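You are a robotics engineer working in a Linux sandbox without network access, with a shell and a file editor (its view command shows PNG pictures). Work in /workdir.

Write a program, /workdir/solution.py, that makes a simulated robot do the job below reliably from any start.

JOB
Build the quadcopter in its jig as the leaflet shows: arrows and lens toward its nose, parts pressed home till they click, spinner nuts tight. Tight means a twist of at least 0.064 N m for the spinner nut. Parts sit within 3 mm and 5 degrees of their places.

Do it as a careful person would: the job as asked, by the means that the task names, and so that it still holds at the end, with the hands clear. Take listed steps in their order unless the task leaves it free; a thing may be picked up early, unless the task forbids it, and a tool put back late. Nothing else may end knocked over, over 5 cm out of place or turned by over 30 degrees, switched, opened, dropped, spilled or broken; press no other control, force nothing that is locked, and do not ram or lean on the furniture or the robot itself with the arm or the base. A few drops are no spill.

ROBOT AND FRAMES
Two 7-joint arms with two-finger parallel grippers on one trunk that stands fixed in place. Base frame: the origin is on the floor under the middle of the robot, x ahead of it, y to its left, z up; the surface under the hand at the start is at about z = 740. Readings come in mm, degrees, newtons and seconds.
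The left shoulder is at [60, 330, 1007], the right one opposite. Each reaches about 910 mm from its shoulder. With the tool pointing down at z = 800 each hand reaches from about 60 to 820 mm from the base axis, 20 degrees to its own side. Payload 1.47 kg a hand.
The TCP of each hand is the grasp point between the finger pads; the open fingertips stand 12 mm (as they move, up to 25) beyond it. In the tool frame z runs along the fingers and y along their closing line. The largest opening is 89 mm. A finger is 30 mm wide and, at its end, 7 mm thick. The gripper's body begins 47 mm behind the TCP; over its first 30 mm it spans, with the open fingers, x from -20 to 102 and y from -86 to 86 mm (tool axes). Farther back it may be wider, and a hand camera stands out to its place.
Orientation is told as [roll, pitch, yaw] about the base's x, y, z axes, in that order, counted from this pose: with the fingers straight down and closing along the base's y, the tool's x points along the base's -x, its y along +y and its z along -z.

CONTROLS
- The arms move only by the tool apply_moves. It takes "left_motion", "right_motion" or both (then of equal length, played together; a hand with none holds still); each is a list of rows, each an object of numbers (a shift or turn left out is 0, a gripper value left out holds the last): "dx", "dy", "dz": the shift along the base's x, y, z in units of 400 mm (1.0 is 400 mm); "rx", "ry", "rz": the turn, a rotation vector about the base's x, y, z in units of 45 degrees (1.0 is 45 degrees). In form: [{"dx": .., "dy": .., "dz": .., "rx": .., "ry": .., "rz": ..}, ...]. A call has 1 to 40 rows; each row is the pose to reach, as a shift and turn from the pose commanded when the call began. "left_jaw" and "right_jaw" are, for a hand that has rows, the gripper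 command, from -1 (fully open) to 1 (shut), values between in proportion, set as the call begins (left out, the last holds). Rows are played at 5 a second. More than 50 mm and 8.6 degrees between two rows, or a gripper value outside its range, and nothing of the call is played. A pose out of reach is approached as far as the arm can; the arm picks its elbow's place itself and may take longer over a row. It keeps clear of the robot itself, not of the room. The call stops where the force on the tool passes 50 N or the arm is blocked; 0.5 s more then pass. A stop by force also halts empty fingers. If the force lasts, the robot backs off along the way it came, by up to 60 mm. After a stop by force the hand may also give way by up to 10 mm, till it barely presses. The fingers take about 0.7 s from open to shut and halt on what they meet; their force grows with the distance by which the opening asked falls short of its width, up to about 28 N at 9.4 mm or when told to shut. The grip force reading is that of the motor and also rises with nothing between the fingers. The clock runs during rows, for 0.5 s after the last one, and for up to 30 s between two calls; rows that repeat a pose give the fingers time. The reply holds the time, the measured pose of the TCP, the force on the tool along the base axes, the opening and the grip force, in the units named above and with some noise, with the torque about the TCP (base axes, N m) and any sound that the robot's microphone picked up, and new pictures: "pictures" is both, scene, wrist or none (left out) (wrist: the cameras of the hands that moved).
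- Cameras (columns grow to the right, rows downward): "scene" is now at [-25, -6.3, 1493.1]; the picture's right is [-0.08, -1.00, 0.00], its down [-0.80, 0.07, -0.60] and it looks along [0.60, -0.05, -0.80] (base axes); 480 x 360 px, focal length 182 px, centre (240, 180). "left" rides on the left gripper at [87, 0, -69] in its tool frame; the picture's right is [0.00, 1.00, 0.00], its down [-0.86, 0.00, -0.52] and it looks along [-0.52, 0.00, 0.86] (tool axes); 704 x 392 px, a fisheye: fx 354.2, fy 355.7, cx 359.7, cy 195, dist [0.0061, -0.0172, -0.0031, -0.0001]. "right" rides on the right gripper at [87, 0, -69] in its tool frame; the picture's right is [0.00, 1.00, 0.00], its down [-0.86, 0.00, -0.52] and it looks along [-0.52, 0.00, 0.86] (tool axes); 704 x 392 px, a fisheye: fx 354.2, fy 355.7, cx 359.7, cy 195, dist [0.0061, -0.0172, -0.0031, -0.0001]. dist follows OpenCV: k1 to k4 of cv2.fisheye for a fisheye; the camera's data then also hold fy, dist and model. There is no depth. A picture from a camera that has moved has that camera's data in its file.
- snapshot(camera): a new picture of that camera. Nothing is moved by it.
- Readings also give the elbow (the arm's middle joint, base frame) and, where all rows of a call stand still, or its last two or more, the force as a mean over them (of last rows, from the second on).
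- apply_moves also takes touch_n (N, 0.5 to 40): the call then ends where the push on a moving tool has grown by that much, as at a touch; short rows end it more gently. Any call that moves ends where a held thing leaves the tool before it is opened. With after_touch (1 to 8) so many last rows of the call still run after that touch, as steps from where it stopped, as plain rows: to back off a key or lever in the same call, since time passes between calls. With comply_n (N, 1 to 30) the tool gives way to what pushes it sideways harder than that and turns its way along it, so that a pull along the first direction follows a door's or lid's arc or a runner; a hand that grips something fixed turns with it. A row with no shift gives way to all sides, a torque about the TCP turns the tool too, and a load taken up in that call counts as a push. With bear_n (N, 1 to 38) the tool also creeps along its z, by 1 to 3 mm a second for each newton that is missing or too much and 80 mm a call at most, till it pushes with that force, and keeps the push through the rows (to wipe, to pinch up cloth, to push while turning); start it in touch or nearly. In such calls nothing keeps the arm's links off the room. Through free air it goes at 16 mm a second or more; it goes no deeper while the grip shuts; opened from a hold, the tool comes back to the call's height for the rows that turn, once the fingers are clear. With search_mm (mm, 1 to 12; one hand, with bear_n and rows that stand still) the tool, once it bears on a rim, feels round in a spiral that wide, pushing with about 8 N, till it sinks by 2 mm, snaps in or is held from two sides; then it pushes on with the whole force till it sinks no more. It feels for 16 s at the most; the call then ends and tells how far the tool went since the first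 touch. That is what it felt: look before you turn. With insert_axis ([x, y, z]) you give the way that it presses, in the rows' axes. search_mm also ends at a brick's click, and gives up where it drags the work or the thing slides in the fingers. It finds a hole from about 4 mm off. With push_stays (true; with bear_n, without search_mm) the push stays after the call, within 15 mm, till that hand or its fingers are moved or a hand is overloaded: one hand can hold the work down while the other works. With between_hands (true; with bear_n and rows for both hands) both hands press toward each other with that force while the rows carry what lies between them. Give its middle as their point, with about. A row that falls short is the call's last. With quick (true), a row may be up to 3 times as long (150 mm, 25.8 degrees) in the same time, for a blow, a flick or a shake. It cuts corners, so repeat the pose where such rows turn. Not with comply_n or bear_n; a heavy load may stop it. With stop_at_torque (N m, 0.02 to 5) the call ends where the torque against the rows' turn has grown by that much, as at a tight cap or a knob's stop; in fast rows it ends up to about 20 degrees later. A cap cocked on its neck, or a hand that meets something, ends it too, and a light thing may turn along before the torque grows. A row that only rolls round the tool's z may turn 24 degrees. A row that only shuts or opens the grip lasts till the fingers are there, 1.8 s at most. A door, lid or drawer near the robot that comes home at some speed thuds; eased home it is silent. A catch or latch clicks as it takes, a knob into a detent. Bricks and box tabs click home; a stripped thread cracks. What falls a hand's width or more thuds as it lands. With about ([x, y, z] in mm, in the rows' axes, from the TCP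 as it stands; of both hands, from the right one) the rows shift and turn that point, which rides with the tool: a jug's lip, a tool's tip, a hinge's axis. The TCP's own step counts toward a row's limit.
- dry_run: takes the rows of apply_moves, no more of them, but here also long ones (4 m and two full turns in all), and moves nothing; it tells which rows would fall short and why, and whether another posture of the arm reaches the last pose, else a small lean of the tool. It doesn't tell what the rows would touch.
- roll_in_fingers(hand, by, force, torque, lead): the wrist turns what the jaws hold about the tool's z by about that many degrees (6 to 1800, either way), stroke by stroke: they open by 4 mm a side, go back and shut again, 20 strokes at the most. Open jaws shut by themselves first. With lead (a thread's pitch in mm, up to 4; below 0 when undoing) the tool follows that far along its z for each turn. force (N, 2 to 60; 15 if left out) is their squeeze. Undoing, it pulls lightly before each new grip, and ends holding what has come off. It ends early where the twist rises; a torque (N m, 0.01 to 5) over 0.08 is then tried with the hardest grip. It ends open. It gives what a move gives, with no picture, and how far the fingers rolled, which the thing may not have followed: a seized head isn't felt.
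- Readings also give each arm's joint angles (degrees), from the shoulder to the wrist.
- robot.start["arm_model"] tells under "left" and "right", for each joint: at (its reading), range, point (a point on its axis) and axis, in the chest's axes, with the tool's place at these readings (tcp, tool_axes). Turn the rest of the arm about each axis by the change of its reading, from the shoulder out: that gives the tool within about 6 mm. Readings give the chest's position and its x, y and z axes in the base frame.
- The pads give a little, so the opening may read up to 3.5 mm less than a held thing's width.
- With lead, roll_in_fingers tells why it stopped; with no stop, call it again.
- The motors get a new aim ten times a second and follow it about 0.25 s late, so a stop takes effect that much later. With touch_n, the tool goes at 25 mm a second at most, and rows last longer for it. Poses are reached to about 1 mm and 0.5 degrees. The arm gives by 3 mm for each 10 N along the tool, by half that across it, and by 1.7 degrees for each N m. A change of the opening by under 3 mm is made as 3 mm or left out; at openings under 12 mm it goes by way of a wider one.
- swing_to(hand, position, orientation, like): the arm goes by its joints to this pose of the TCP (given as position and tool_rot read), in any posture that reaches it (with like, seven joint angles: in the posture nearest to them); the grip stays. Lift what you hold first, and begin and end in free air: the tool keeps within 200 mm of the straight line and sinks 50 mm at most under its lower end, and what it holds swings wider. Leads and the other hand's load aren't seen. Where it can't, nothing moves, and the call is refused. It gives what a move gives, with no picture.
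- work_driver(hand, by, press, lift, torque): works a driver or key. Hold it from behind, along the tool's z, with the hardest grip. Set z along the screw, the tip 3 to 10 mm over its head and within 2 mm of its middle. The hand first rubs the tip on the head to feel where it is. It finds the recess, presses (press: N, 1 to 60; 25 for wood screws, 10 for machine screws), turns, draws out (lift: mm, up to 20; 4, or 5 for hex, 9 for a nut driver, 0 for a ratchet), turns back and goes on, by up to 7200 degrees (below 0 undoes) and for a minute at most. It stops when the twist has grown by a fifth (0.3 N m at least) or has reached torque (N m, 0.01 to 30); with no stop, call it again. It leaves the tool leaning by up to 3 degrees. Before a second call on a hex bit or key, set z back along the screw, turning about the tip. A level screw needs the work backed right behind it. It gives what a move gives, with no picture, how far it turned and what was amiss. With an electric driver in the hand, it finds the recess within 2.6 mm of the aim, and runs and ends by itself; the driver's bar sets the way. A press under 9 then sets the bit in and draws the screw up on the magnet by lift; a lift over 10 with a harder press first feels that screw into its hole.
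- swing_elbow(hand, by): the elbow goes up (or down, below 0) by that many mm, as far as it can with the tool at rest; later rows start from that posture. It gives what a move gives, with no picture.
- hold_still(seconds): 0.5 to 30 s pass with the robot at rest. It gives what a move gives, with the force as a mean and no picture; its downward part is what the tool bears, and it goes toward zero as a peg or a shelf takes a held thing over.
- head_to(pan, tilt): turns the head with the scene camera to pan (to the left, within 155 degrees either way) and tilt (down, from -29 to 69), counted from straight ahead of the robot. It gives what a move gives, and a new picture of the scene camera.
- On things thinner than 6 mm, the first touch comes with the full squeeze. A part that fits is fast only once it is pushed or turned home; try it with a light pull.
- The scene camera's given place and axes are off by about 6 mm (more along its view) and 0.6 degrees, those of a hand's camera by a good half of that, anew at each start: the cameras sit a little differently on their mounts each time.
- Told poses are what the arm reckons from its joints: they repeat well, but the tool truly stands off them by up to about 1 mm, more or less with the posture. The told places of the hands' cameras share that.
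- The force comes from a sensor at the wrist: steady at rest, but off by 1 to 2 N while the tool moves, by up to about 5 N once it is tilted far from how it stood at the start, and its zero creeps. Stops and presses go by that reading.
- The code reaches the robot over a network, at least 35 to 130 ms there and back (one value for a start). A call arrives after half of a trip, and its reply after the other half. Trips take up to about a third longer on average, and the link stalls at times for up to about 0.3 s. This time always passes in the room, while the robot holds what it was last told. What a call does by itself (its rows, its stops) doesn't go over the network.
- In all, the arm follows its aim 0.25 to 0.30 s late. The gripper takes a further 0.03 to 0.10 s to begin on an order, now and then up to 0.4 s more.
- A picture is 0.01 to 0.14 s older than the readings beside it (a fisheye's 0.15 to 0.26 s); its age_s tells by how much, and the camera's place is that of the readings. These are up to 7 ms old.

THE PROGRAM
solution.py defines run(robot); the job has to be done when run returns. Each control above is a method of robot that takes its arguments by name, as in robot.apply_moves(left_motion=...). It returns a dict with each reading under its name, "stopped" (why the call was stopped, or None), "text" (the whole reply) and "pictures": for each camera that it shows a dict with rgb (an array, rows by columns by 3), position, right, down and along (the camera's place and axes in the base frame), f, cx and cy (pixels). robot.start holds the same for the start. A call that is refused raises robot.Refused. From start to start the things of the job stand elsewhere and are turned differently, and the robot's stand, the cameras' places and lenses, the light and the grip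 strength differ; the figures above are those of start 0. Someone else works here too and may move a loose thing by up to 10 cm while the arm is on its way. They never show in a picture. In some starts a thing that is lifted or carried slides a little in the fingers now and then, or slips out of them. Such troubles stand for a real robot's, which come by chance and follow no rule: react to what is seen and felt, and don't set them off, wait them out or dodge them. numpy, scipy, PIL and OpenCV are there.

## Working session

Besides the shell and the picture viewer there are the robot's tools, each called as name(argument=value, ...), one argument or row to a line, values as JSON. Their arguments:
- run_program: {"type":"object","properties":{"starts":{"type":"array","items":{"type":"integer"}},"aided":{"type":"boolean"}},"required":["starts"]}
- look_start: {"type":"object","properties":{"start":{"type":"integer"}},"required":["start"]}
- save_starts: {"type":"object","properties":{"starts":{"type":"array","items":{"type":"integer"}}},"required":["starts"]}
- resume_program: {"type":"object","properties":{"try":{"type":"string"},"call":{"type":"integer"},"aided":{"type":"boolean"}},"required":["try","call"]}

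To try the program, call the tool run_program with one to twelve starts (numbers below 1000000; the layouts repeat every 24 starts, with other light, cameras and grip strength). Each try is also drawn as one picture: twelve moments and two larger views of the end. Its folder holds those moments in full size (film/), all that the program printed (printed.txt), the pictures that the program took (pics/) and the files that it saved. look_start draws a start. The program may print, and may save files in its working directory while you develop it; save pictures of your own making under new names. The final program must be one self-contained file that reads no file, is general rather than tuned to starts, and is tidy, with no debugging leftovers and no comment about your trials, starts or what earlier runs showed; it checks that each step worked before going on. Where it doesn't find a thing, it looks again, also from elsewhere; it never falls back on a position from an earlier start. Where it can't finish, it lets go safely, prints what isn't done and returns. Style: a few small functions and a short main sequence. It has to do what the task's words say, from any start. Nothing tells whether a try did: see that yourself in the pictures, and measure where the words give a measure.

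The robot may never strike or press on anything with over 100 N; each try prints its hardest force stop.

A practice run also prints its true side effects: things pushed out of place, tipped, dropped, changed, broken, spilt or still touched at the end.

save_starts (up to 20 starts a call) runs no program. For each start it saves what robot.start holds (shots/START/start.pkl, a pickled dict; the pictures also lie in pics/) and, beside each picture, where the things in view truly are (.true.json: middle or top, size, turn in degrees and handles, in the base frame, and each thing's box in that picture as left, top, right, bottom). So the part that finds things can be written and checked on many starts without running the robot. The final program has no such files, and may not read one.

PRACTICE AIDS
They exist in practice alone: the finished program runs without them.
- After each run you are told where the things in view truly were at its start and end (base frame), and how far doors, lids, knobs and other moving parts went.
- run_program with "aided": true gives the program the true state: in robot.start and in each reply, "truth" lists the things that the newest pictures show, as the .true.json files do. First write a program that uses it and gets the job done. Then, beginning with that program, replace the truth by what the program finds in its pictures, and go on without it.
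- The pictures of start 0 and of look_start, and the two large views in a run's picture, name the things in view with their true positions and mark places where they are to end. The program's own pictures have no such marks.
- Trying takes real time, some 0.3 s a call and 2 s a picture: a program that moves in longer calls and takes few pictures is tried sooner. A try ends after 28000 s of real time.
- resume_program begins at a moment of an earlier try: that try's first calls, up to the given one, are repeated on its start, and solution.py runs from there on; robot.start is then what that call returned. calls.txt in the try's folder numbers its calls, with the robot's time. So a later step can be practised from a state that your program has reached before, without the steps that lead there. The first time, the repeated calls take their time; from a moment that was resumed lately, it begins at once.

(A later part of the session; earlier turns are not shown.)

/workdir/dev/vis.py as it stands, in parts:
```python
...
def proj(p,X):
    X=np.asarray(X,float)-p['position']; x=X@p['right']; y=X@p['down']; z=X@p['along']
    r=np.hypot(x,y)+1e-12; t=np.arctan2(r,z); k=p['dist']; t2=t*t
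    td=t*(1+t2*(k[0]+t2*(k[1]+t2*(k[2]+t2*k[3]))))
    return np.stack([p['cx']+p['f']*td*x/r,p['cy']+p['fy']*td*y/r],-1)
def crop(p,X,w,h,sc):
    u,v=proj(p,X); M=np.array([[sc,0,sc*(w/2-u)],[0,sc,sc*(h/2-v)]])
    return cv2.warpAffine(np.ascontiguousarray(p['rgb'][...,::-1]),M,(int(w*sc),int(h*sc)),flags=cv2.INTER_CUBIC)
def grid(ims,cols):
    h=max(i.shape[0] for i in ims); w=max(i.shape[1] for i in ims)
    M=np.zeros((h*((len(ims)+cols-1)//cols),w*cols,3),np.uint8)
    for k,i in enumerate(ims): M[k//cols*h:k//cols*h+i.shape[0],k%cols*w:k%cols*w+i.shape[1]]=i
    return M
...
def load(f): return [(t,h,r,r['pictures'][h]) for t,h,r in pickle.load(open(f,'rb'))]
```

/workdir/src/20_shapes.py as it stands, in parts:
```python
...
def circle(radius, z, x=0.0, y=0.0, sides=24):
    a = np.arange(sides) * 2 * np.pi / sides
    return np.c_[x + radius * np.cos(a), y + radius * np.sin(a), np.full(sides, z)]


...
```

run_program(
  starts=[0,1,2,3,4,5,6,7,8,9,10,11],
  aided=true,
)

```text
start 0: the program crashed; ended at 37 s after 24 calls; force stops 0; side effects: none; picture: runs/016_start0/film.png
truly, at the start (base frame, mm): green propeller middle [517.0, -252.0, 750.0], turned -115.0 degrees; pink propeller middle [714.0, -222.0, 753.0], turned -64.0 degrees; green propeller middle [579.0, -229.0, 750.0], turned -105.0 degrees; pink propeller middle [644.0, -223.0, 750.0], turned -101.0 degrees; speed controller middle [437.0, -31.0, 744.0], turned -105.0 degrees; brushless motor middle [891.0, -339.0, 752.0], turned 12.0 degrees; spinner nut middle [523.0, -365.0, 748.0], turned -16.0 degrees; brushless motor middle [463.0, -156.0, 752.0], turned 15.0 degrees; spinner nut middle [368.0, -271.0, 748.0], turned 131.0 degrees; brushless motor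 middle [693.0, -411.0, 752.0], turned 0.0 degrees; spinner nut middle [716.0, -329.0, 748.0], turned -146.0 degrees; brushless motor middle [833.0, -324.0, 752.0], turned 7.0 degrees; spinner nut middle [472.0, -100.0, 748.0], turned 7.0 degrees; flight controller middle [743.0, 12.0, 744.0], turned -14.0 degrees; nose camera middle [380.0, 184.0, 750.0], turned 96.0 degrees; radio receiver middle [544.0, 201.0, 749.0], turned -25.0 degrees
truly, at the end (base frame, mm): green propeller middle [517.0, -252.0, 750.0], turned -115.0 degrees; pink propeller middle [714.0, -222.0, 753.0], turned -64.0 degrees; green propeller middle [579.0, -229.0, 750.0], turned -105.0 degrees; pink propeller middle [644.0, -223.0, 750.0], turned -101.0 degrees; speed controller middle [437.0, -31.0, 744.0], turned -105.0 degrees; brushless motor middle [891.0, -339.0, 752.0], turned 12.0 degrees; spinner nut middle [523.0, -365.0, 748.0], turned -16.0 degrees; brushless motor middle [463.0, -156.0, 752.0], turned 15.0 degrees; spinner nut middle [368.0, -271.0, 748.0], turned 131.0 degrees; brushless motor middle [693.0, -411.0, 752.0], turned 0.0 degrees; spinner nut middle [716.0, -329.0, 748.0], turned -146.0 degrees; brushless motor middle [833.0, -324.0, 752.0], turned 7.0 degrees; spinner nut middle [472.0, -100.0, 748.0], turned 7.0 degrees; flight controller middle [743.0, 12.0, 744.0], turned -14.0 degrees; nose camera middle [380.0, 184.0, 750.0], turned 96.0 degrees; radio receiver middle [544.0, 201.0, 749.0], turned -25.0 degrees
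Traceback (most recent call last):
  File "solution.py", line 401, in run
    d=[t for t in T.values() if 'deck' in t['name']][0]; jig=np.array([d['centre'][0]+49,d['centre'][1]-170,768]); print('jig',jig,len(T))
      ~~~~~~~~~~~~~~~~~~~~~~~~~~~~~~~~~~~~~~~~~~~~~~^^^
IndexError: list index out of range

start 1: the program crashed; ended at 35 s after 24 calls; force stops 0; side effects: none; picture: runs/016_start1/film.png
truly, at the start (base frame, mm): green propeller middle [579.0, -243.0, 753.0], turned -102.0 degrees; pink propeller middle [686.0, -240.0, 750.0], turned -105.0 degrees; green propeller middle [632.0, -215.0, 750.0], turned -91.0 degrees; pink propeller middle [710.0, -235.0, 760.0], turned -85.0 degrees; speed controller middle [691.0, 248.0, 744.0], turned -160.0 degrees; brushless motor middle [452.0, -98.0, 752.0], turned 166.0 degrees; spinner nut middle [479.0, -322.0, 748.0], turned -116.0 degrees; brushless motor middle [768.0, -407.0, 752.0], turned -64.0 degrees; spinner nut middle [487.0, -185.0, 748.0], turned -100.0 degrees; brushless motor middle [766.0, -157.0, 752.0], turned -141.0 degrees; spinner nut middle [787.0, -335.0, 748.0], turned -20.0 degrees; brushless motor middle [705.0, -390.0, 752.0], turned 1.0 degrees; spinner nut middle [751.0, -283.0, 748.0], turned -80.0 degrees; flight controller middle [412.0, 143.0, 744.0], turned 38.0 degrees; nose camera middle [740.0, 131.0, 750.0], turned -131.0 degrees; radio receiver middle [593.0, 260.0, 749.0], turned -70.0 degrees
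truly, at the end (base frame, mm): green propeller middle [579.0, -243.0, 753.0], turned -102.0 degrees; pink propeller middle [686.0, -240.0, 750.0], turned -105.0 degrees; green propeller middle [632.0, -215.0, 750.0], turned -91.0 degrees; pink propeller middle [710.0, -235.0, 760.0], turned -85.0 degrees; speed controller middle [691.0, 248.0, 744.0], turned -160.0 degrees; brushless motor middle [452.0, -98.0, 752.0], turned 166.0 degrees; spinner nut middle [479.0, -322.0, 748.0], turned -116.0 degrees; brushless motor middle [768.0, -407.0, 752.0], turned -64.0 degrees; spinner nut middle [487.0, -185.0, 748.0], turned -100.0 degrees; brushless motor middle [766.0, -157.0, 752.0], turned -141.0 degrees; spinner nut middle [787.0, -335.0, 748.0], turned -20.0 degrees; brushless motor middle [705.0, -390.0, 752.0], turned 1.0 degrees; spinner nut middle [751.0, -283.0, 748.0], turned -80.0 degrees; flight controller middle [412.0, 143.0, 744.0], turned 38.0 degrees; nose camera middle [740.0, 131.0, 750.0], turned -131.0 degrees; radio receiver middle [593.0, 260.0, 749.0], turned -70.0 degrees
Traceback (most recent call last):
  File "solution.py", line 401, in run
    d=[t for t in T.values() if 'deck' in t['name']][0]; jig=np.array([d['centre'][0]+49,d['centre'][1]-170,768]); print('jig',jig,len(T))
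      ~~~~~~~~~~~~~~~~~~~~~~~~~~~~~~~~~~~~~~~~~~~~~~^^^
IndexError: list index out of range

start 2: the program crashed; ended at 35 s after 24 calls; force stops 0; side effects: none; picture: runs/016_start2/film.png
truly, at the start (base frame, mm): green propeller middle [579.0, -292.0, 750.0], turned -120.0 degrees; pink propeller middle [647.0, -291.0, 750.0], turned -93.0 degrees; green propeller middle [610.0, -285.0, 760.0], turned -88.0 degrees; pink propeller middle [729.0, -297.0, 750.0], turned -96.0 degrees; speed controller middle [508.0, -59.0, 744.0], turned 128.0 degrees; brushless motor middle [403.0, -262.0, 752.0], turned 92.0 degrees; spinner nut middle [540.0, -372.0, 748.0], turned 32.0 degrees; brushless motor middle [536.0, -139.0, 752.0], turned -83.0 degrees; spinner nut middle [718.0, -450.0, 748.0], turned 125.0 degrees; brushless motor middle [751.0, -390.0, 752.0], turned -68.0 degrees; spinner nut middle [883.0, -413.0, 748.0], turned 178.0 degrees; brushless motor middle [803.0, -516.0, 752.0], turned -144.0 degrees; spinner nut middle [812.0, -365.0, 748.0], turned -20.0 degrees; flight controller middle [650.0, 179.0, 744.0], turned 118.0 degrees; nose camera middle [749.0, 55.0, 750.0], turned 148.0 degrees; radio receiver middle [544.0, 211.0, 749.0], turned 28.0 degrees
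truly, at the end (base frame, mm): green propeller middle [579.0, -292.0, 750.0], turned -120.0 degrees; pink propeller middle [647.0, -291.0, 750.0], turned -93.0 degrees; green propeller middle [610.0, -285.0, 760.0], turned -88.0 degrees; pink propeller middle [729.0, -297.0, 750.0], turned -96.0 degrees; speed controller middle [508.0, -59.0, 744.0], turned 128.0 degrees; brushless motor middle [403.0, -262.0, 752.0], turned 92.0 degrees; spinner nut middle [540.0, -372.0, 748.0], turned 32.0 degrees; brushless motor middle [536.0, -139.0, 752.0], turned -83.0 degrees; spinner nut middle [718.0, -450.0, 748.0], turned 125.0 degrees; brushless motor middle [751.0, -390.0, 752.0], turned -68.0 degrees; spinner nut middle [883.0, -413.0, 748.0], turned 178.0 degrees; brushless motor middle [803.0, -516.0, 752.0], turned -144.0 degrees; spinner nut middle [812.0, -365.0, 748.0], turned -20.0 degrees; flight controller middle [650.0, 179.0, 744.0], turned 118.0 degrees; nose camera middle [749.0, 55.0, 750.0], turned 148.0 degrees; radio receiver middle [544.0, 211.0, 749.0], turned 28.0 degrees
Traceback (most recent call last):
  File "solution.py", line 401, in run
    d=[t for t in T.values() if 'deck' in t['name']][0]; jig=np.array([d['centre'][0]+49,d['centre'][1]-170,768]); print('jig',jig,len(T))
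      ~~~~~~~~~~~~~~~~~~~~~~~~~~~~~~~~~~~~~~~~~~~~~~^^^
IndexError: list index out of range

start 3: the program crashed; ended at 37 s after 24 calls; force stops 0; side effects: none; picture: runs/016_start3/film.png
truly, at the start (base frame, mm): green propeller middle [527.0, -84.0, 753.0], turned -98.0 degrees; pink propeller middle [623.0, -85.0, 750.0], turned -94.0 degrees; green propeller middle [557.0, -64.0, 750.0], turned -122.0 degrees; pink propeller middle [678.0, -82.0, 753.0], turned -70.0 degrees; speed controller middle [443.0, 207.0, 744.0], turned 8.0 degrees; brushless motor middle [403.0, 118.0, 752.0], turned 103.0 degrees; spinner nut middle [720.0, -303.0, 748.0], turned 75.0 degrees; brushless motor middle [602.0, -364.0, 752.0], turned 145.0 degrees; spinner nut middle [704.0, -185.0, 748.0], turned -12.0 degrees; brushless motor middle [421.0, -148.0, 752.0], turned 39.0 degrees; spinner nut middle [464.0, -318.0, 748.0], turned -50.0 degrees; brushless motor middle [565.0, -253.0, 752.0], turned 150.0 degrees; spinner nut middle [727.0, 134.0, 748.0], turned 107.0 degrees; flight controller middle [809.0, 381.0, 744.0], turned -157.0 degrees; nose camera middle [682.0, 317.0, 750.0], turned -112.0 degrees; radio receiver middle [634.0, 409.0, 749.0], turned -75.0 degrees
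truly, at the end (base frame, mm): green propeller middle [527.0, -84.0, 753.0], turned -98.0 degrees; pink propeller middle [623.0, -85.0, 750.0], turned -94.0 degrees; green propeller middle [557.0, -64.0, 750.0], turned -122.0 degrees; pink propeller middle [678.0, -82.0, 753.0], turned -70.0 degrees; speed controller middle [443.0, 207.0, 744.0], turned 8.0 degrees; brushless motor middle [403.0, 118.0, 752.0], turned 103.0 degrees; spinner nut middle [720.0, -303.0, 748.0], turned 75.0 degrees; brushless motor middle [602.0, -364.0, 752.0], turned 145.0 degrees; spinner nut middle [704.0, -185.0, 748.0], turned -12.0 degrees; brushless motor middle [421.0, -148.0, 752.0], turned 39.0 degrees; spinner nut middle [464.0, -318.0, 748.0], turned -50.0 degrees; brushless motor middle [565.0, -253.0, 752.0], turned 150.0 degrees; spinner nut middle [727.0, 134.0, 748.0], turned 107.0 degrees; flight controller middle [809.0, 381.0, 744.0], turned -157.0 degrees; nose camera middle [682.0, 317.0, 750.0], turned -112.0 degrees; radio receiver middle [634.0, 409.0, 749.0], turned -75.0 degrees
Traceback (most recent call last):
  File "solution.py", line 401, in run
    d=[t for t in T.values() if 'deck' in t['name']][0]; jig=np.array([d['centre'][0]+49,d['centre'][1]-170,768]); print('jig',jig,len(T))
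      ~~~~~~~~~~~~~~~~~~~~~~~~~~~~~~~~~~~~~~~~~~~~~~^^^
IndexError: list index out of range

start 4: the program crashed; ended at 37 s after 24 calls; force stops 0; side effects: none; picture: runs/016_start4/film.png
truly, at the start (base frame, mm): green propeller middle [534.0, -288.0, 750.0], turned -82.0 degrees; pink propeller middle [601.0, -301.0, 750.0], turned -37.0 degrees; green propeller middle [559.0, -284.0, 760.0], turned -85.0 degrees; pink propeller middle [704.0, -281.0, 750.0], turned -82.0 degrees; speed controller middle [698.0, 118.0, 744.0], turned -65.0 degrees; brushless motor middle [533.0, -377.0, 752.0], turned 58.0 degrees; spinner nut middle [686.0, -539.0, 748.0], turned 100.0 degrees; brushless motor middle [319.0, -287.0, 752.0], turned -39.0 degrees; spinner nut middle [657.0, -476.0, 748.0], turned 174.0 degrees; brushless motor middle [712.0, -379.0, 752.0], turned -118.0 degrees; spinner nut middle [492.0, -39.0, 748.0], turned -171.0 degrees; brushless motor middle [868.0, -390.0, 752.0], turned 15.0 degrees; spinner nut middle [773.0, -388.0, 748.0], turned -152.0 degrees; flight controller middle [623.0, 199.0, 744.0], turned 29.0 degrees; nose camera middle [486.0, 148.0, 750.0], turned -68.0 degrees; radio receiver middle [725.0, 201.0, 749.0], turned 161.0 degrees
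truly, at the end (base frame, mm): green propeller middle [534.0, -288.0, 750.0], turned -82.0 degrees; pink propeller middle [601.0, -301.0, 750.0], turned -37.0 degrees; green propeller middle [559.0, -284.0, 760.0], turned -85.0 degrees; pink propeller middle [704.0, -281.0, 750.0], turned -82.0 degrees; speed controller middle [698.0, 118.0, 744.0], turned -65.0 degrees; brushless motor middle [533.0, -377.0, 752.0], turned 58.0 degrees; spinner nut middle [686.0, -539.0, 748.0], turned 100.0 degrees; brushless motor middle [319.0, -287.0, 752.0], turned -39.0 degrees; spinner nut middle [657.0, -476.0, 748.0], turned 174.0 degrees; brushless motor middle [712.0, -379.0, 752.0], turned -118.0 degrees; spinner nut middle [492.0, -39.0, 748.0], turned -171.0 degrees; brushless motor middle [868.0, -390.0, 752.0], turned 15.0 degrees; spinner nut middle [773.0, -388.0, 748.0], turned -152.0 degrees; flight controller middle [623.0, 199.0, 744.0], turned 29.0 degrees; nose camera middle [486.0, 148.0, 750.0], turned -68.0 degrees; radio receiver middle [725.0, 201.0, 749.0], turned 161.0 degrees
Traceback (most recent call last):
  File "solution.py", line 401, in run
    d=[t for t in T.values() if 'deck' in t['name']][0]; jig=np.array([d['centre'][0]+49,d['centre'][1]-170,768]); print('jig',jig,len(T))
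      ~~~~~~~~~~~~~~~~~~~~~~~~~~~~~~~~~~~~~~~~~~~~~~^^^
IndexError: list index out of range

start 5: the program crashed; ended at 36 s after 24 calls; force stops 0; side effects: none; picture: runs/016_start5/film.png
truly, at the start (base frame, mm): green propeller middle [529.0, -304.0, 750.0], turned -89.0 degrees; pink propeller middle [626.0, -288.0, 750.0], turned -90.0 degrees; green propeller middle [573.0, -296.0, 750.0], turned -81.0 degrees; pink propeller middle [702.0, -269.0, 750.0], turned -99.0 degrees; speed controller middle [742.0, -156.0, 744.0], turned 92.0 degrees; brushless motor middle [413.0, -108.0, 752.0], turned 70.0 degrees; spinner nut middle [668.0, -477.0, 748.0], turned 38.0 degrees; brushless motor middle [691.0, -374.0, 752.0], turned 9.0 degrees; spinner nut middle [500.0, -545.0, 748.0], turned 72.0 degrees; brushless motor middle [686.0, -578.0, 752.0], turned -119.0 degrees; spinner nut middle [785.0, -398.0, 748.0], turned 114.0 degrees; brushless motor middle [620.0, -479.0, 752.0], turned -49.0 degrees; spinner nut middle [716.0, -510.0, 748.0], turned -114.0 degrees; flight controller middle [898.0, 168.0, 744.0], turned 164.0 degrees; nose camera middle [685.0, 144.0, 750.0], turned 138.0 degrees; radio receiver middle [782.0, 179.0, 749.0], turned 39.0 degrees
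truly, at the end (base frame, mm): green propeller middle [529.0, -304.0, 750.0], turned -89.0 degrees; pink propeller middle [626.0, -288.0, 750.0], turned -90.0 degrees; green propeller middle [573.0, -296.0, 750.0], turned -81.0 degrees; pink propeller middle [702.0, -269.0, 750.0], turned -99.0 degrees; speed controller middle [742.0, -156.0, 744.0], turned 92.0 degrees; brushless motor middle [413.0, -108.0, 752.0], turned 70.0 degrees; spinner nut middle [668.0, -477.0, 748.0], turned 38.0 degrees; brushless motor middle [691.0, -374.0, 752.0], turned 9.0 degrees; spinner nut middle [500.0, -545.0, 748.0], turned 72.0 degrees; brushless motor middle [686.0, -578.0, 752.0], turned -119.0 degrees; spinner nut middle [785.0, -398.0, 748.0], turned 114.0 degrees; brushless motor middle [620.0, -479.0, 752.0], turned -49.0 degrees; spinner nut middle [716.0, -510.0, 748.0], turned -114.0 degrees; flight controller middle [898.0, 168.0, 744.0], turned 164.0 degrees; nose camera middle [685.0, 144.0, 750.0], turned 138.0 degrees; radio receiver middle [782.0, 179.0, 749.0], turned 39.0 degrees
Traceback (most recent call last):
  File "solution.py", line 401, in run
    d=[t for t in T.values() if 'deck' in t['name']][0]; jig=np.array([d['centre'][0]+49,d['centre'][1]-170,768]); print('jig',jig,len(T))
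      ~~~~~~~~~~~~~~~~~~~~~~~~~~~~~~~~~~~~~~~~~~~~~~^^^
IndexError: list index out of range

start 6: the program crashed; ended at 35 s after 24 calls; force stops 0; side effects: none; picture: runs/016_start6/film.png
truly, at the start (base frame, mm): green propeller middle [510.0, -135.0, 760.0], turned -94.0 degrees; pink propeller middle [621.0, -131.0, 750.0], turned -86.0 degrees; green propeller middle [570.0, -149.0, 750.0], turned -133.0 degrees; pink propeller middle [679.0, -142.0, 750.0], turned -70.0 degrees; speed controller middle [367.0, 153.0, 744.0], turned -98.0 degrees; brushless motor middle [804.0, -219.0, 752.0], turned -52.0 degrees; spinner nut middle [443.0, -4.0, 748.0], turned 153.0 degrees; brushless motor middle [652.0, -358.0, 752.0], turned -91.0 degrees; spinner nut middle [504.0, -254.0, 748.0], turned 113.0 degrees; spinner nut middle [677.0, -60.0, 748.0], turned 121.0 degrees; brushless motor middle [824.0, -327.0, 752.0], turned 163.0 degrees; spinner nut middle [394.0, -220.0, 748.0], turned -133.0 degrees; flight controller middle [671.0, 323.0, 744.0], turned -157.0 degrees; nose camera middle [757.0, 157.0, 750.0], turned -151.0 degrees; radio receiver middle [705.0, 223.0, 749.0], turned -13.0 degrees; top deck middle [566.0, 240.0, 755.0], turned -90.0 degrees
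truly, at the end (base frame, mm): green propeller middle [510.0, -135.0, 760.0], turned -94.0 degrees; pink propeller middle [621.0, -131.0, 750.0], turned -86.0 degrees; green propeller middle [570.0, -149.0, 750.0], turned -133.0 degrees; pink propeller middle [679.0, -142.0, 750.0], turned -70.0 degrees; speed controller middle [367.0, 153.0, 744.0], turned -98.0 degrees; brushless motor middle [804.0, -219.0, 752.0], turned -52.0 degrees; spinner nut middle [443.0, -4.0, 748.0], turned 153.0 degrees; brushless motor middle [652.0, -358.0, 752.0], turned -91.0 degrees; spinner nut middle [504.0, -254.0, 748.0], turned 113.0 degrees; brushless motor middle [740.0, 10.0, 752.0], turned -2.0 degrees; spinner nut middle [677.0, -60.0, 748.0], turned 121.0 degrees; brushless motor middle [824.0, -327.0, 752.0], turned 163.0 degrees; spinner nut middle [394.0, -220.0, 748.0], turned -133.0 degrees; flight controller middle [671.0, 323.0, 744.0], turned -157.0 degrees; nose camera middle [757.0, 157.0, 750.0], turned -151.0 degrees; radio receiver middle [705.0, 223.0, 749.0], turned -13.0 degrees
Traceback (most recent call last):
  File "solution.py", line 401, in run
    d=[t for t in T.values() if 'deck' in t['name']][0]; jig=np.array([d['centre'][0]+49,d['centre'][1]-170,768]); print('jig',jig,len(T))
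      ~~~~~~~~~~~~~~~~~~~~~~~~~~~~~~~~~~~~~~~~~~~~~~^^^
IndexError: list index out of range

start 7: the program crashed; ended at 36 s after 24 calls; force stops 0; side effects: none; picture: runs/016_start7/film.png
truly, at the start (base frame, mm): green propeller middle [566.0, -102.0, 750.0], turned -111.0 degrees; pink propeller middle [745.0, -107.0, 750.0], turned -94.0 degrees; green propeller middle [665.0, -106.0, 750.0], turned -115.0 degrees; pink propeller middle [696.0, -75.0, 750.0], turned -79.0 degrees; speed controller middle [523.0, 147.0, 744.0], turned -114.0 degrees; brushless motor middle [748.0, -228.0, 752.0], turned -168.0 degrees; spinner nut middle [482.0, -227.0, 748.0], turned -88.0 degrees; brushless motor middle [592.0, -179.0, 752.0], turned 99.0 degrees; spinner nut middle [518.0, 32.0, 748.0], turned 24.0 degrees; brushless motor middle [594.0, -242.0, 752.0], turned -34.0 degrees; spinner nut middle [725.0, -348.0, 748.0], turned 8.0 degrees; brushless motor middle [673.0, -256.0, 752.0], turned -28.0 degrees; spinner nut middle [374.0, -79.0, 748.0], turned -120.0 degrees; flight controller middle [742.0, 283.0, 744.0], turned -16.0 degrees; nose camera middle [677.0, 362.0, 750.0], turned 45.0 degrees; radio receiver middle [784.0, 116.0, 749.0], turned 77.0 degrees
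truly, at the end (base frame, mm): green propeller middle [566.0, -102.0, 750.0], turned -111.0 degrees; pink propeller middle [745.0, -107.0, 750.0], turned -94.0 degrees; green propeller middle [665.0, -106.0, 750.0], turned -115.0 degrees; pink propeller middle [696.0, -75.0, 750.0], turned -79.0 degrees; speed controller middle [523.0, 147.0, 744.0], turned -114.0 degrees; brushless motor middle [748.0, -228.0, 752.0], turned -168.0 degrees; spinner nut middle [482.0, -227.0, 748.0], turned -88.0 degrees; brushless motor middle [592.0, -179.0, 752.0], turned 99.0 degrees; spinner nut middle [518.0, 32.0, 748.0], turned 24.0 degrees; brushless motor middle [594.0, -242.0, 752.0], turned -34.0 degrees; spinner nut middle [725.0, -348.0, 748.0], turned 8.0 degrees; brushless motor middle [673.0, -256.0, 752.0], turned -28.0 degrees; spinner nut middle [374.0, -79.0, 748.0], turned -120.0 degrees; flight controller middle [742.0, 283.0, 744.0], turned -16.0 degrees; nose camera middle [677.0, 362.0, 750.0], turned 45.0 degrees; radio receiver middle [784.0, 116.0, 749.0], turned 77.0 degrees
Traceback (most recent call last):
  File "solution.py", line 401, in run
    d=[t for t in T.values() if 'deck' in t['name']][0]; jig=np.array([d['centre'][0]+49,d['centre'][1]-170,768]); print('jig',jig,len(T))
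      ~~~~~~~~~~~~~~~~~~~~~~~~~~~~~~~~~~~~~~~~~~~~~~^^^
IndexError: list index out of range

start 8: the program crashed; ended at 36 s after 24 calls; force stops 0; side effects: none; picture: runs/016_start8/film.png
truly, at the start (base frame, mm): green propeller middle [590.0, -186.0, 750.0], turned -90.0 degrees; pink propeller middle [651.0, -174.0, 750.0], turned -97.0 degrees; green propeller middle [604.0, -207.0, 753.0], turned -80.0 degrees; pink propeller middle [733.0, -184.0, 750.0], turned -120.0 degrees; speed controller middle [426.0, 240.0, 744.0], turned 53.0 degrees; brushless motor middle [530.0, -314.0, 752.0], turned 118.0 degrees; spinner nut middle [547.0, -73.0, 748.0], turned 130.0 degrees; brushless motor middle [790.0, -46.0, 752.0], turned -176.0 degrees; spinner nut middle [756.0, -295.0, 748.0], turned -161.0 degrees; brushless motor middle [495.0, -25.0, 752.0], turned -164.0 degrees; spinner nut middle [484.0, -95.0, 748.0], turned 44.0 degrees; brushless motor middle [772.0, -384.0, 752.0], turned -98.0 degrees; spinner nut middle [835.0, -389.0, 748.0], turned 19.0 degrees; flight controller middle [765.0, 212.0, 744.0], turned 162.0 degrees; nose camera middle [728.0, 279.0, 750.0], turned 99.0 degrees; radio receiver middle [789.0, 73.0, 749.0], turned 14.0 degrees
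truly, at the end (base frame, mm): green propeller middle [590.0, -186.0, 750.0], turned -90.0 degrees; pink propeller middle [651.0, -174.0, 750.0], turned -97.0 degrees; green propeller middle [604.0, -207.0, 753.0], turned -80.0 degrees; pink propeller middle [733.0, -184.0, 750.0], turned -120.0 degrees; speed controller middle [426.0, 240.0, 744.0], turned 53.0 degrees; brushless motor middle [530.0, -314.0, 752.0], turned 118.0 degrees; spinner nut middle [547.0, -73.0, 748.0], turned 130.0 degrees; brushless motor middle [790.0, -46.0, 752.0], turned -176.0 degrees; spinner nut middle [756.0, -295.0, 748.0], turned -161.0 degrees; brushless motor middle [495.0, -25.0, 752.0], turned -164.0 degrees; spinner nut middle [484.0, -95.0, 748.0], turned 44.0 degrees; brushless motor middle [772.0, -384.0, 752.0], turned -98.0 degrees; spinner nut middle [835.0, -389.0, 748.0], turned 19.0 degrees; flight controller middle [765.0, 212.0, 744.0], turned 162.0 degrees; nose camera middle [728.0, 279.0, 750.0], turned 99.0 degrees; radio receiver middle [789.0, 73.0, 749.0], turned 14.0 degrees
Traceback (most recent call last):
  File "solution.py", line 401, in run
    d=[t for t in T.values() if 'deck' in t['name']][0]; jig=np.array([d['centre'][0]+49,d['centre'][1]-170,768]); print('jig',jig,len(T))
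      ~~~~~~~~~~~~~~~~~~~~~~~~~~~~~~~~~~~~~~~~~~~~~~^^^
IndexError: list index out of range

start 9: the program crashed; ended at 37 s after 24 calls; force stops 0; side effects: none; picture: runs/016_start9/film.png
truly, at the start (base frame, mm): green propeller middle [521.0, -179.0, 750.0], turned -82.0 degrees; pink propeller middle [597.0, -163.0, 750.0], turned -94.0 degrees; green propeller middle [560.0, -185.0, 760.0], turned -88.0 degrees; pink propeller middle [683.0, -167.0, 750.0], turned -101.0 degrees; speed controller middle [500.0, 272.0, 744.0], turned 105.0 degrees; brushless motor middle [429.0, -77.0, 752.0], turned -58.0 degrees; spinner nut middle [644.0, -268.0, 748.0], turned -49.0 degrees; brushless motor middle [541.0, -280.0, 752.0], turned 45.0 degrees; spinner nut middle [885.0, -216.0, 748.0], turned 22.0 degrees; brushless motor middle [824.0, -416.0, 752.0], turned -35.0 degrees; spinner nut middle [456.0, -138.0, 748.0], turned -69.0 degrees; brushless motor middle [411.0, -256.0, 752.0], turned -93.0 degrees; spinner nut middle [612.0, -429.0, 748.0], turned -3.0 degrees; flight controller middle [755.0, 84.0, 744.0], turned 177.0 degrees; nose camera middle [618.0, 270.0, 750.0], turned 180.0 degrees; radio receiver middle [784.0, 321.0, 749.0], turned -94.0 degrees
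truly, at the end (base frame, mm): green propeller middle [521.0, -179.0, 750.0], turned -82.0 degrees; pink propeller middle [597.0, -163.0, 750.0], turned -94.0 degrees; green propeller middle [560.0, -185.0, 760.0], turned -88.0 degrees; pink propeller middle [683.0, -167.0, 750.0], turned -101.0 degrees; speed controller middle [500.0, 272.0, 744.0], turned 105.0 degrees; brushless motor middle [429.0, -77.0, 752.0], turned -58.0 degrees; spinner nut middle [644.0, -268.0, 748.0], turned -49.0 degrees; brushless motor middle [541.0, -280.0, 752.0], turned 45.0 degrees; spinner nut middle [885.0, -216.0, 748.0], turned 22.0 degrees; brushless motor middle [824.0, -416.0, 752.0], turned -35.0 degrees; spinner nut middle [456.0, -138.0, 748.0], turned -69.0 degrees; brushless motor middle [411.0, -256.0, 752.0], turned -93.0 degrees; spinner nut middle [612.0, -429.0, 748.0], turned -3.0 degrees; flight controller middle [755.0, 84.0, 744.0], turned 177.0 degrees; nose camera middle [618.0, 270.0, 750.0], turned 180.0 degrees; radio receiver middle [784.0, 321.0, 749.0], turned -94.0 degrees
Traceback (most recent call last):
  File "solution.py", line 401, in run
    d=[t for t in T.values() if 'deck' in t['name']][0]; jig=np.array([d['centre'][0]+49,d['centre'][1]-170,768]); print('jig',jig,len(T))
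      ~~~~~~~~~~~~~~~~~~~~~~~~~~~~~~~~~~~~~~~~~~~~~~^^^
IndexError: list index out of range

start 10: the program crashed; ended at 34 s after 24 calls; force stops 0; side effects: none; picture: runs/016_start10/film.png
truly, at the start (base frame, mm): green propeller middle [510.0, -185.0, 760.0], turned -94.0 degrees; pink propeller middle [610.0, -185.0, 760.0], turned -91.0 degrees; green propeller middle [573.0, -171.0, 750.0], turned -91.0 degrees; pink propeller middle [683.0, -185.0, 750.0], turned -69.0 degrees; speed controller middle [435.0, -58.0, 744.0], turned -2.0 degrees; brushless motor middle [570.0, -301.0, 752.0], turned 58.0 degrees; spinner nut middle [516.0, -282.0, 748.0], turned 64.0 degrees; brushless motor middle [442.0, -129.0, 752.0], turned -77.0 degrees; spinner nut middle [699.0, -288.0, 748.0], turned -16.0 degrees; brushless motor middle [391.0, -254.0, 752.0], turned 38.0 degrees; spinner nut middle [687.0, -111.0, 748.0], turned 17.0 degrees; brushless motor middle [653.0, -406.0, 752.0], turned -68.0 degrees; spinner nut middle [748.0, 114.0, 748.0], turned 72.0 degrees; flight controller middle [747.0, 221.0, 744.0], turned -121.0 degrees; nose camera middle [412.0, 233.0, 750.0], turned -103.0 degrees; radio receiver middle [816.0, 239.0, 749.0], turned -128.0 degrees
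truly, at the end (base frame, mm): green propeller middle [510.0, -185.0, 760.0], turned -94.0 degrees; pink propeller middle [610.0, -185.0, 760.0], turned -91.0 degrees; green propeller middle [573.0, -171.0, 750.0], turned -91.0 degrees; pink propeller middle [683.0, -185.0, 750.0], turned -69.0 degrees; speed controller middle [435.0, -58.0, 744.0], turned -2.0 degrees; brushless motor middle [570.0, -301.0, 752.0], turned 58.0 degrees; spinner nut middle [516.0, -282.0, 748.0], turned 64.0 degrees; brushless motor middle [442.0, -129.0, 752.0], turned -77.0 degrees; spinner nut middle [699.0, -288.0, 748.0], turned -16.0 degrees; brushless motor middle [391.0, -254.0, 752.0], turned 38.0 degrees; spinner nut middle [687.0, -111.0, 748.0], turned 17.0 degrees; brushless motor middle [653.0, -406.0, 752.0], turned -68.0 degrees; spinner nut middle [748.0, 114.0, 748.0], turned 72.0 degrees; flight controller middle [747.0, 221.0, 744.0], turned -121.0 degrees; nose camera middle [412.0, 233.0, 750.0], turned -103.0 degrees; radio receiver middle [816.0, 239.0, 749.0], turned -128.0 degrees
Traceback (most recent call last):
  File "solution.py", line 401, in run
    d=[t for t in T.values() if 'deck' in t['name']][0]; jig=np.array([d['centre'][0]+49,d['centre'][1]-170,768]); print('jig',jig,len(T))
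      ~~~~~~~~~~~~~~~~~~~~~~~~~~~~~~~~~~~~~~~~~~~~~~^^^
IndexError: list index out of range

start 11: the program crashed; ended at 37 s after 24 calls; force stops 0; side effects: none; picture: runs/016_start11/film.png
truly, at the start (base frame, mm): green propeller middle [510.0, -185.0, 760.0], turned -94.0 degrees; pink propeller middle [628.0, -185.0, 753.0], turned -79.0 degrees; green propeller middle [550.0, -191.0, 750.0], turned -84.0 degrees; pink propeller middle [669.0, -165.0, 750.0], turned -74.0 degrees; speed controller middle [535.0, 284.0, 744.0], turned 173.0 degrees; brushless motor middle [583.0, -317.0, 752.0], turned -89.0 degrees; spinner nut middle [652.0, -331.0, 748.0], turned 45.0 degrees; brushless motor middle [645.0, -394.0, 752.0], turned 119.0 degrees; spinner nut middle [633.0, -280.0, 748.0], turned -138.0 degrees; brushless motor middle [738.0, -349.0, 752.0], turned -17.0 degrees; spinner nut middle [486.0, 78.0, 748.0], turned -110.0 degrees; brushless motor middle [895.0, -278.0, 752.0], turned 173.0 degrees; spinner nut middle [452.0, -89.0, 748.0], turned 6.0 degrees; flight controller middle [653.0, 288.0, 744.0], turned -106.0 degrees; nose camera middle [736.0, 117.0, 750.0], turned -11.0 degrees; radio receiver middle [735.0, 202.0, 749.0], turned 141.0 degrees
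truly, at the end (base frame, mm): green propeller middle [510.0, -185.0, 760.0], turned -94.0 degrees; pink propeller middle [628.0, -185.0, 753.0], turned -79.0 degrees; green propeller middle [550.0, -191.0, 750.0], turned -84.0 degrees; pink propeller middle [669.0, -165.0, 750.0], turned -74.0 degrees; speed controller middle [535.0, 284.0, 744.0], turned 173.0 degrees; brushless motor middle [583.0, -317.0, 752.0], turned -89.0 degrees; spinner nut middle [652.0, -331.0, 748.0], turned 45.0 degrees; brushless motor middle [645.0, -394.0, 752.0], turned 119.0 degrees; spinner nut middle [633.0, -280.0, 748.0], turned -138.0 degrees; brushless motor middle [738.0, -349.0, 752.0], turned -17.0 degrees; spinner nut middle [486.0, 78.0, 748.0], turned -110.0 degrees; brushless motor middle [895.0, -278.0, 752.0], turned 173.0 degrees; spinner nut middle [452.0, -89.0, 748.0], turned 6.0 degrees; flight controller middle [653.0, 288.0, 744.0], turned -106.0 degrees; nose camera middle [736.0, 117.0, 750.0], turned -11.0 degrees; radio receiver middle [735.0, 202.0, 749.0], turned 141.0 degrees
Traceback (most recent call last):
  File "solution.py", line 401, in run
    d=[t for t in T.values() if 'deck' in t['name']][0]; jig=np.array([d['centre'][0]+49,d['centre'][1]-170,768]); print('jig',jig,len(T))
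      ~~~~~~~~~~~~~~~~~~~~~~~~~~~~~~~~~~~~~~~~~~~~~~^^^
IndexError: list index out of range
```

```bash
du -sh /workdir/runs; df -h /workdir | tail -1
```

```text
327M	/workdir/runs
/dev/vda        252G  1.8G   80G   3% /
```

```bash
cd /workdir; cat > dev/data.py <<'E'
import json,glob,cv2,numpy as np,pickle
def picture(png):
    p=json.load(open(png[:-4]+'.json')); p={k:(np.array(v) if isinstance(v,list) else v) for k,v in p.items()}
    p['rgb']=np.ascontiguousarray(cv2.imread(png)[...,::-1]); return p
def pics(run,first=False):
    return [(f.split('_')[-1][:-4],picture(f),f) for f in sorted(glob.glob(f'/workdir/runs/{run}/pics/*.png'),key=lambda f:int(f.split('/')[-1].split('_')[0])) if 'scene' not in f and (first or '/000_' not in f)]
E
cat runs/016_start0/pics/006_left.json 2>/dev/null | head -c 600; ls runs/016_start0/pics | tr '\n' ' '; python - <<'E'
import sys; sys.path.insert(0,'dev'); from data import *; from vis import *
ims=[]
for s in range(12):
  P=pics(f'016_start{s}')
  for side in ('left','right'):
    I=[p['rgb'].astype('f') for h,p,f in P if h==side]
    A=np.array(I)[[0,3],20:240,100:600].reshape(-1,3); tab=np.median(A/A.sum(1,keepdims=True),0)*3
    print(s,side,tab.round(2),[int(np.median(i[20:240,100:600])) for i in I],end=' | ')
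    if side=='right' and s>3 or side=='left' and s>7: continue
    X=np.array(I)[[0,3]].reshape(-1,3); X=X[X.max(1)>50]; W=X/tab; W/=W.sum(1,keepdims=True)
    x=(W[:,0]-(W[:,1]+W[:,2])/2); y=(W[:,1]-W[:,2])*0.866
    im=np.zeros((420,420,3),'u1'); r=np.clip((210-y*280).astype(int),0,419); c=np.clip((170+x*280).astype(int),0,419)
    im[r,c]=np.clip(X*255/X.max(1,keepdims=True),0,255)[:,::-1]
    for q in(0.1,0.2,0.4,0.6): cv2.circle(im,(170,210),int(q*280),(70,70,70),1)
    ims.append(lab(im,f'{s} {side}'))
  print()
cv2.imwrite('v/a.png',grid(ims,4))
E
```

```text
000_left.json 000_left.png 000_right.json 000_right.png 000_scene.json 000_scene.png 005_left.json 005_left.png 007_left.json 007_left.png 010_left.json 010_left.png 012_left.json 012_left.png 018_right.json 018_right.png 021_right.json 021_right.png 023_right.json 023_right.png 026_right.json 026_right.png 0 left [1.13 1.03 0.83] [152, 142, 161, 135] | 0 right [1.1  1.04 0.86] [129, 111, 139, 132] | 
1 left [1.18 1.02 0.8 ] [150, 113, 124, 126] | 1 right [1.14 1.03 0.83] [143, 128, 145, 131] | 
2 left [1.06 1.03 0.91] [165, 133, 122, 145] | 2 right [1.12 1.02 0.86] [150, 123, 151, 138] | 
3 left [1.15 1.03 0.82] [146, 139, 148, 129] | 3 right [1.16 1.03 0.8 ] [108, 90, 125, 104] | 
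4 left [1.11 1.03 0.85] [133, 125, 128, 130] | 4 right [1.17 1.02 0.8 ] [108, 113, 144, 111] | 
5 left [1.13 1.02 0.85] [123, 107, 98, 114] | 5 right [1.12 1.01 0.86] [113, 106, 135, 121] | 
6 left [1.13 1.03 0.83] [118, 121, 125, 110] | 6 right [1.12 1.04 0.84] [124, 93, 125, 117] | 
7 left [1.12 1.02 0.86] [143, 125, 121, 112] | 7 right [1.13 1.02 0.84] [132, 109, 111, 128] | 
8 left [1.17 1.02 0.81] [132, 114, 110, 109] | 8 right [1.16 1.04 0.8 ] [112, 89, 114, 97] | 
9 left [1.18 1.04 0.78] [106, 106, 114, 101] | 9 right [1.2  1.04 0.76] [126, 97, 119, 109] | 
10 left [1.17 1.04 0.78] [115, 102, 110, 98] | 10 right [1.19 1.02 0.78] [119, 98, 132, 106] | 
11 left [1.14 1.03 0.82] [111, 113, 134, 116] | 11 right [1.18 1.03 0.78] [77, 62, 98, 84] | 
```

View /workdir/v/a.png

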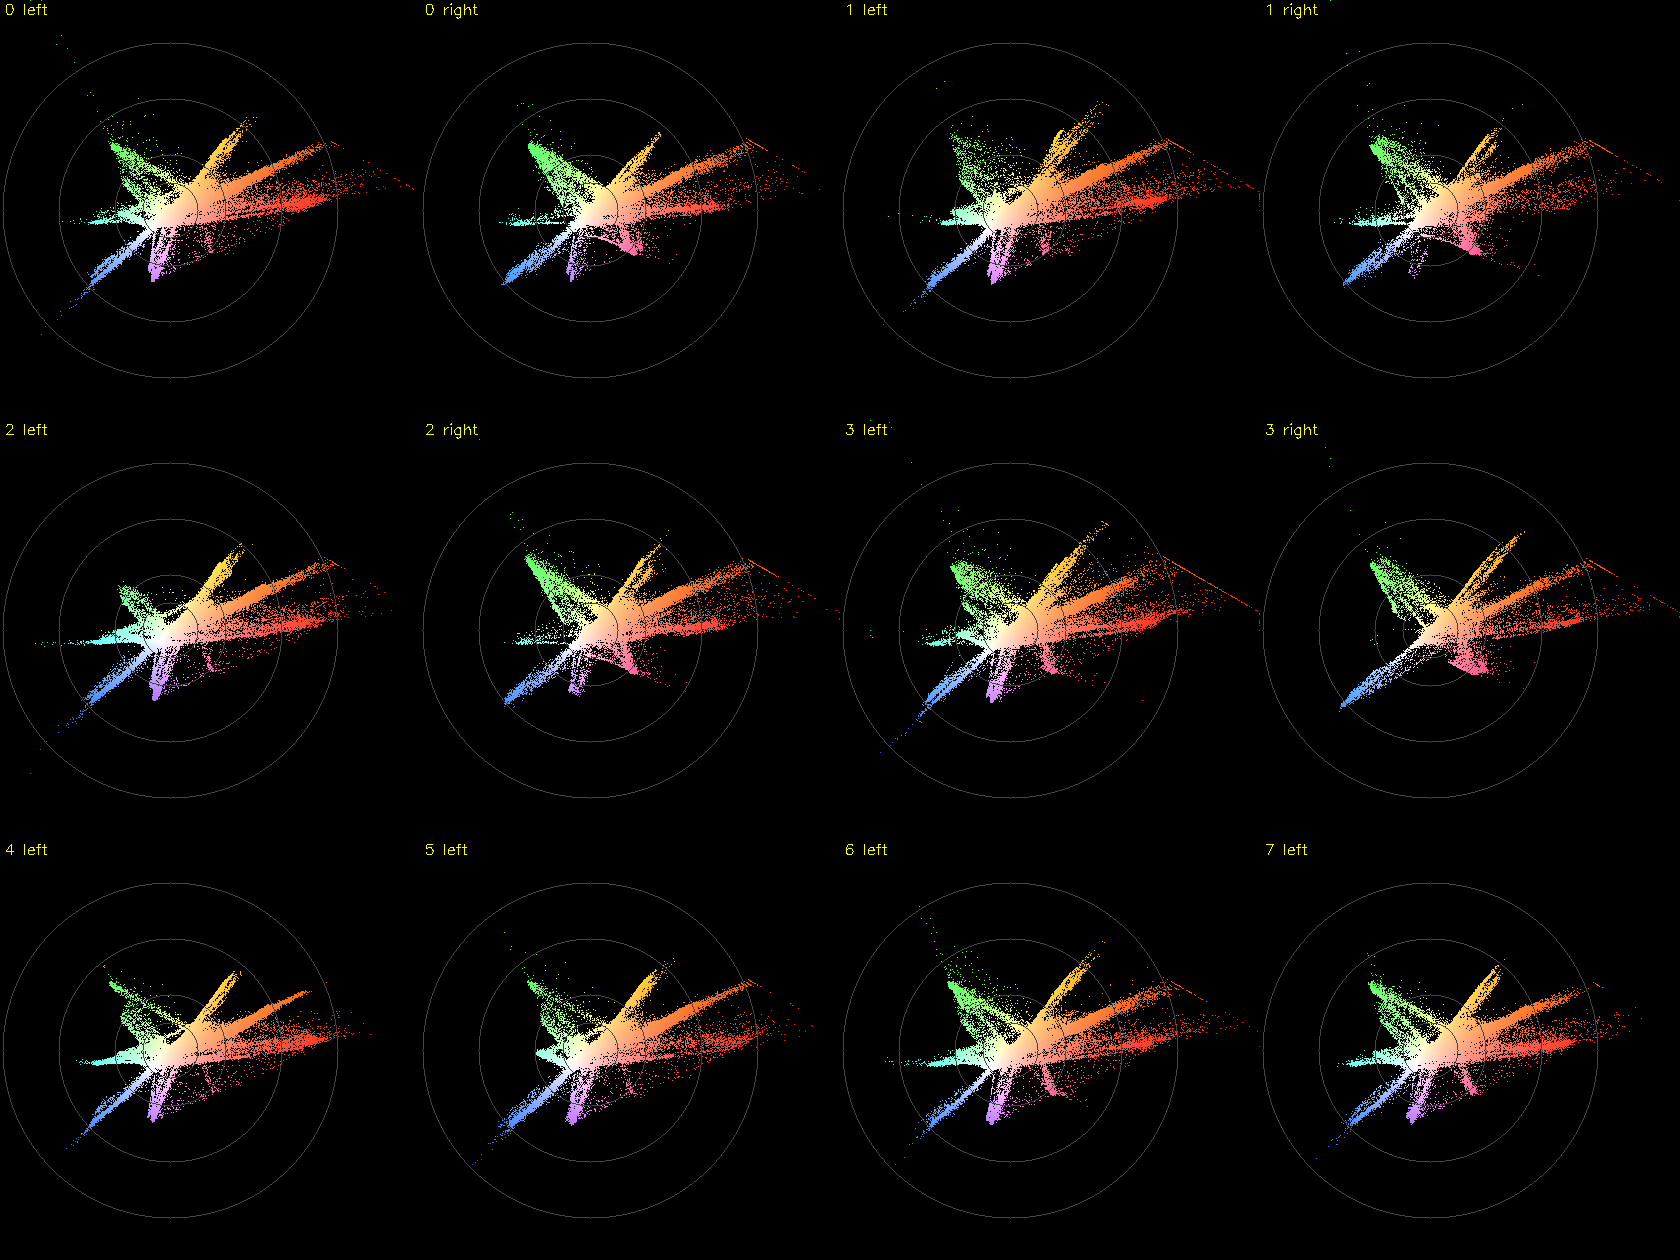

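```bash
cd /workdir; python - <<'E'
import sys; sys.path.insert(0,'dev'); from data import *; from vis import *
def norm(im): im=im.astype('f'); return np.clip(im*150/np.median(im),0,255).astype('u1')
ims=[]
for s in (0,3,4,7,9,11):
    T=json.load(open(f'shots/{s}/pics/000_scene.true.json'))['things']; P=pics(f'016_start{s}')
    for t in T:
        if 'nut' in t['name'] or 'camera' in t['name']:
            c=np.array(t['centre']); V=[(np.linalg.norm(proj(p,c)-[360,150]),k) for k,(h,p,f) in enumerate(P) if 15<proj(p,c)[1]<245]
            for _,k in sorted(V)[:2]: ims.append(norm(crop(P[k][1],c,50,44,3)))
D=load('runs/005_start1/ex1.pkl'); C={'nut':(479,-322,748),'puck':(597,-333,748),'cam':(740,131,750)}
big=[norm(crop(p,C[t.split('_')[0]],150,130,1.1)) for t,h,r,p in D if t.split('_')[0] in C]
A=grid(ims,10); B=grid(big,9); M=np.zeros((A.shape[0]+B.shape[0],max(A.shape[1],B.shape[1]),3),'u1'); M[:A.shape[0],:A.shape[1]]=A; M[A.shape[0]:,:B.shape[1]]=B
cv2.imwrite('v/a.png',M)
E
```

```text
<stdin>:2: RuntimeWarning: invalid value encountered in divide
<stdin>:2: RuntimeWarning: invalid value encountered in cast
```

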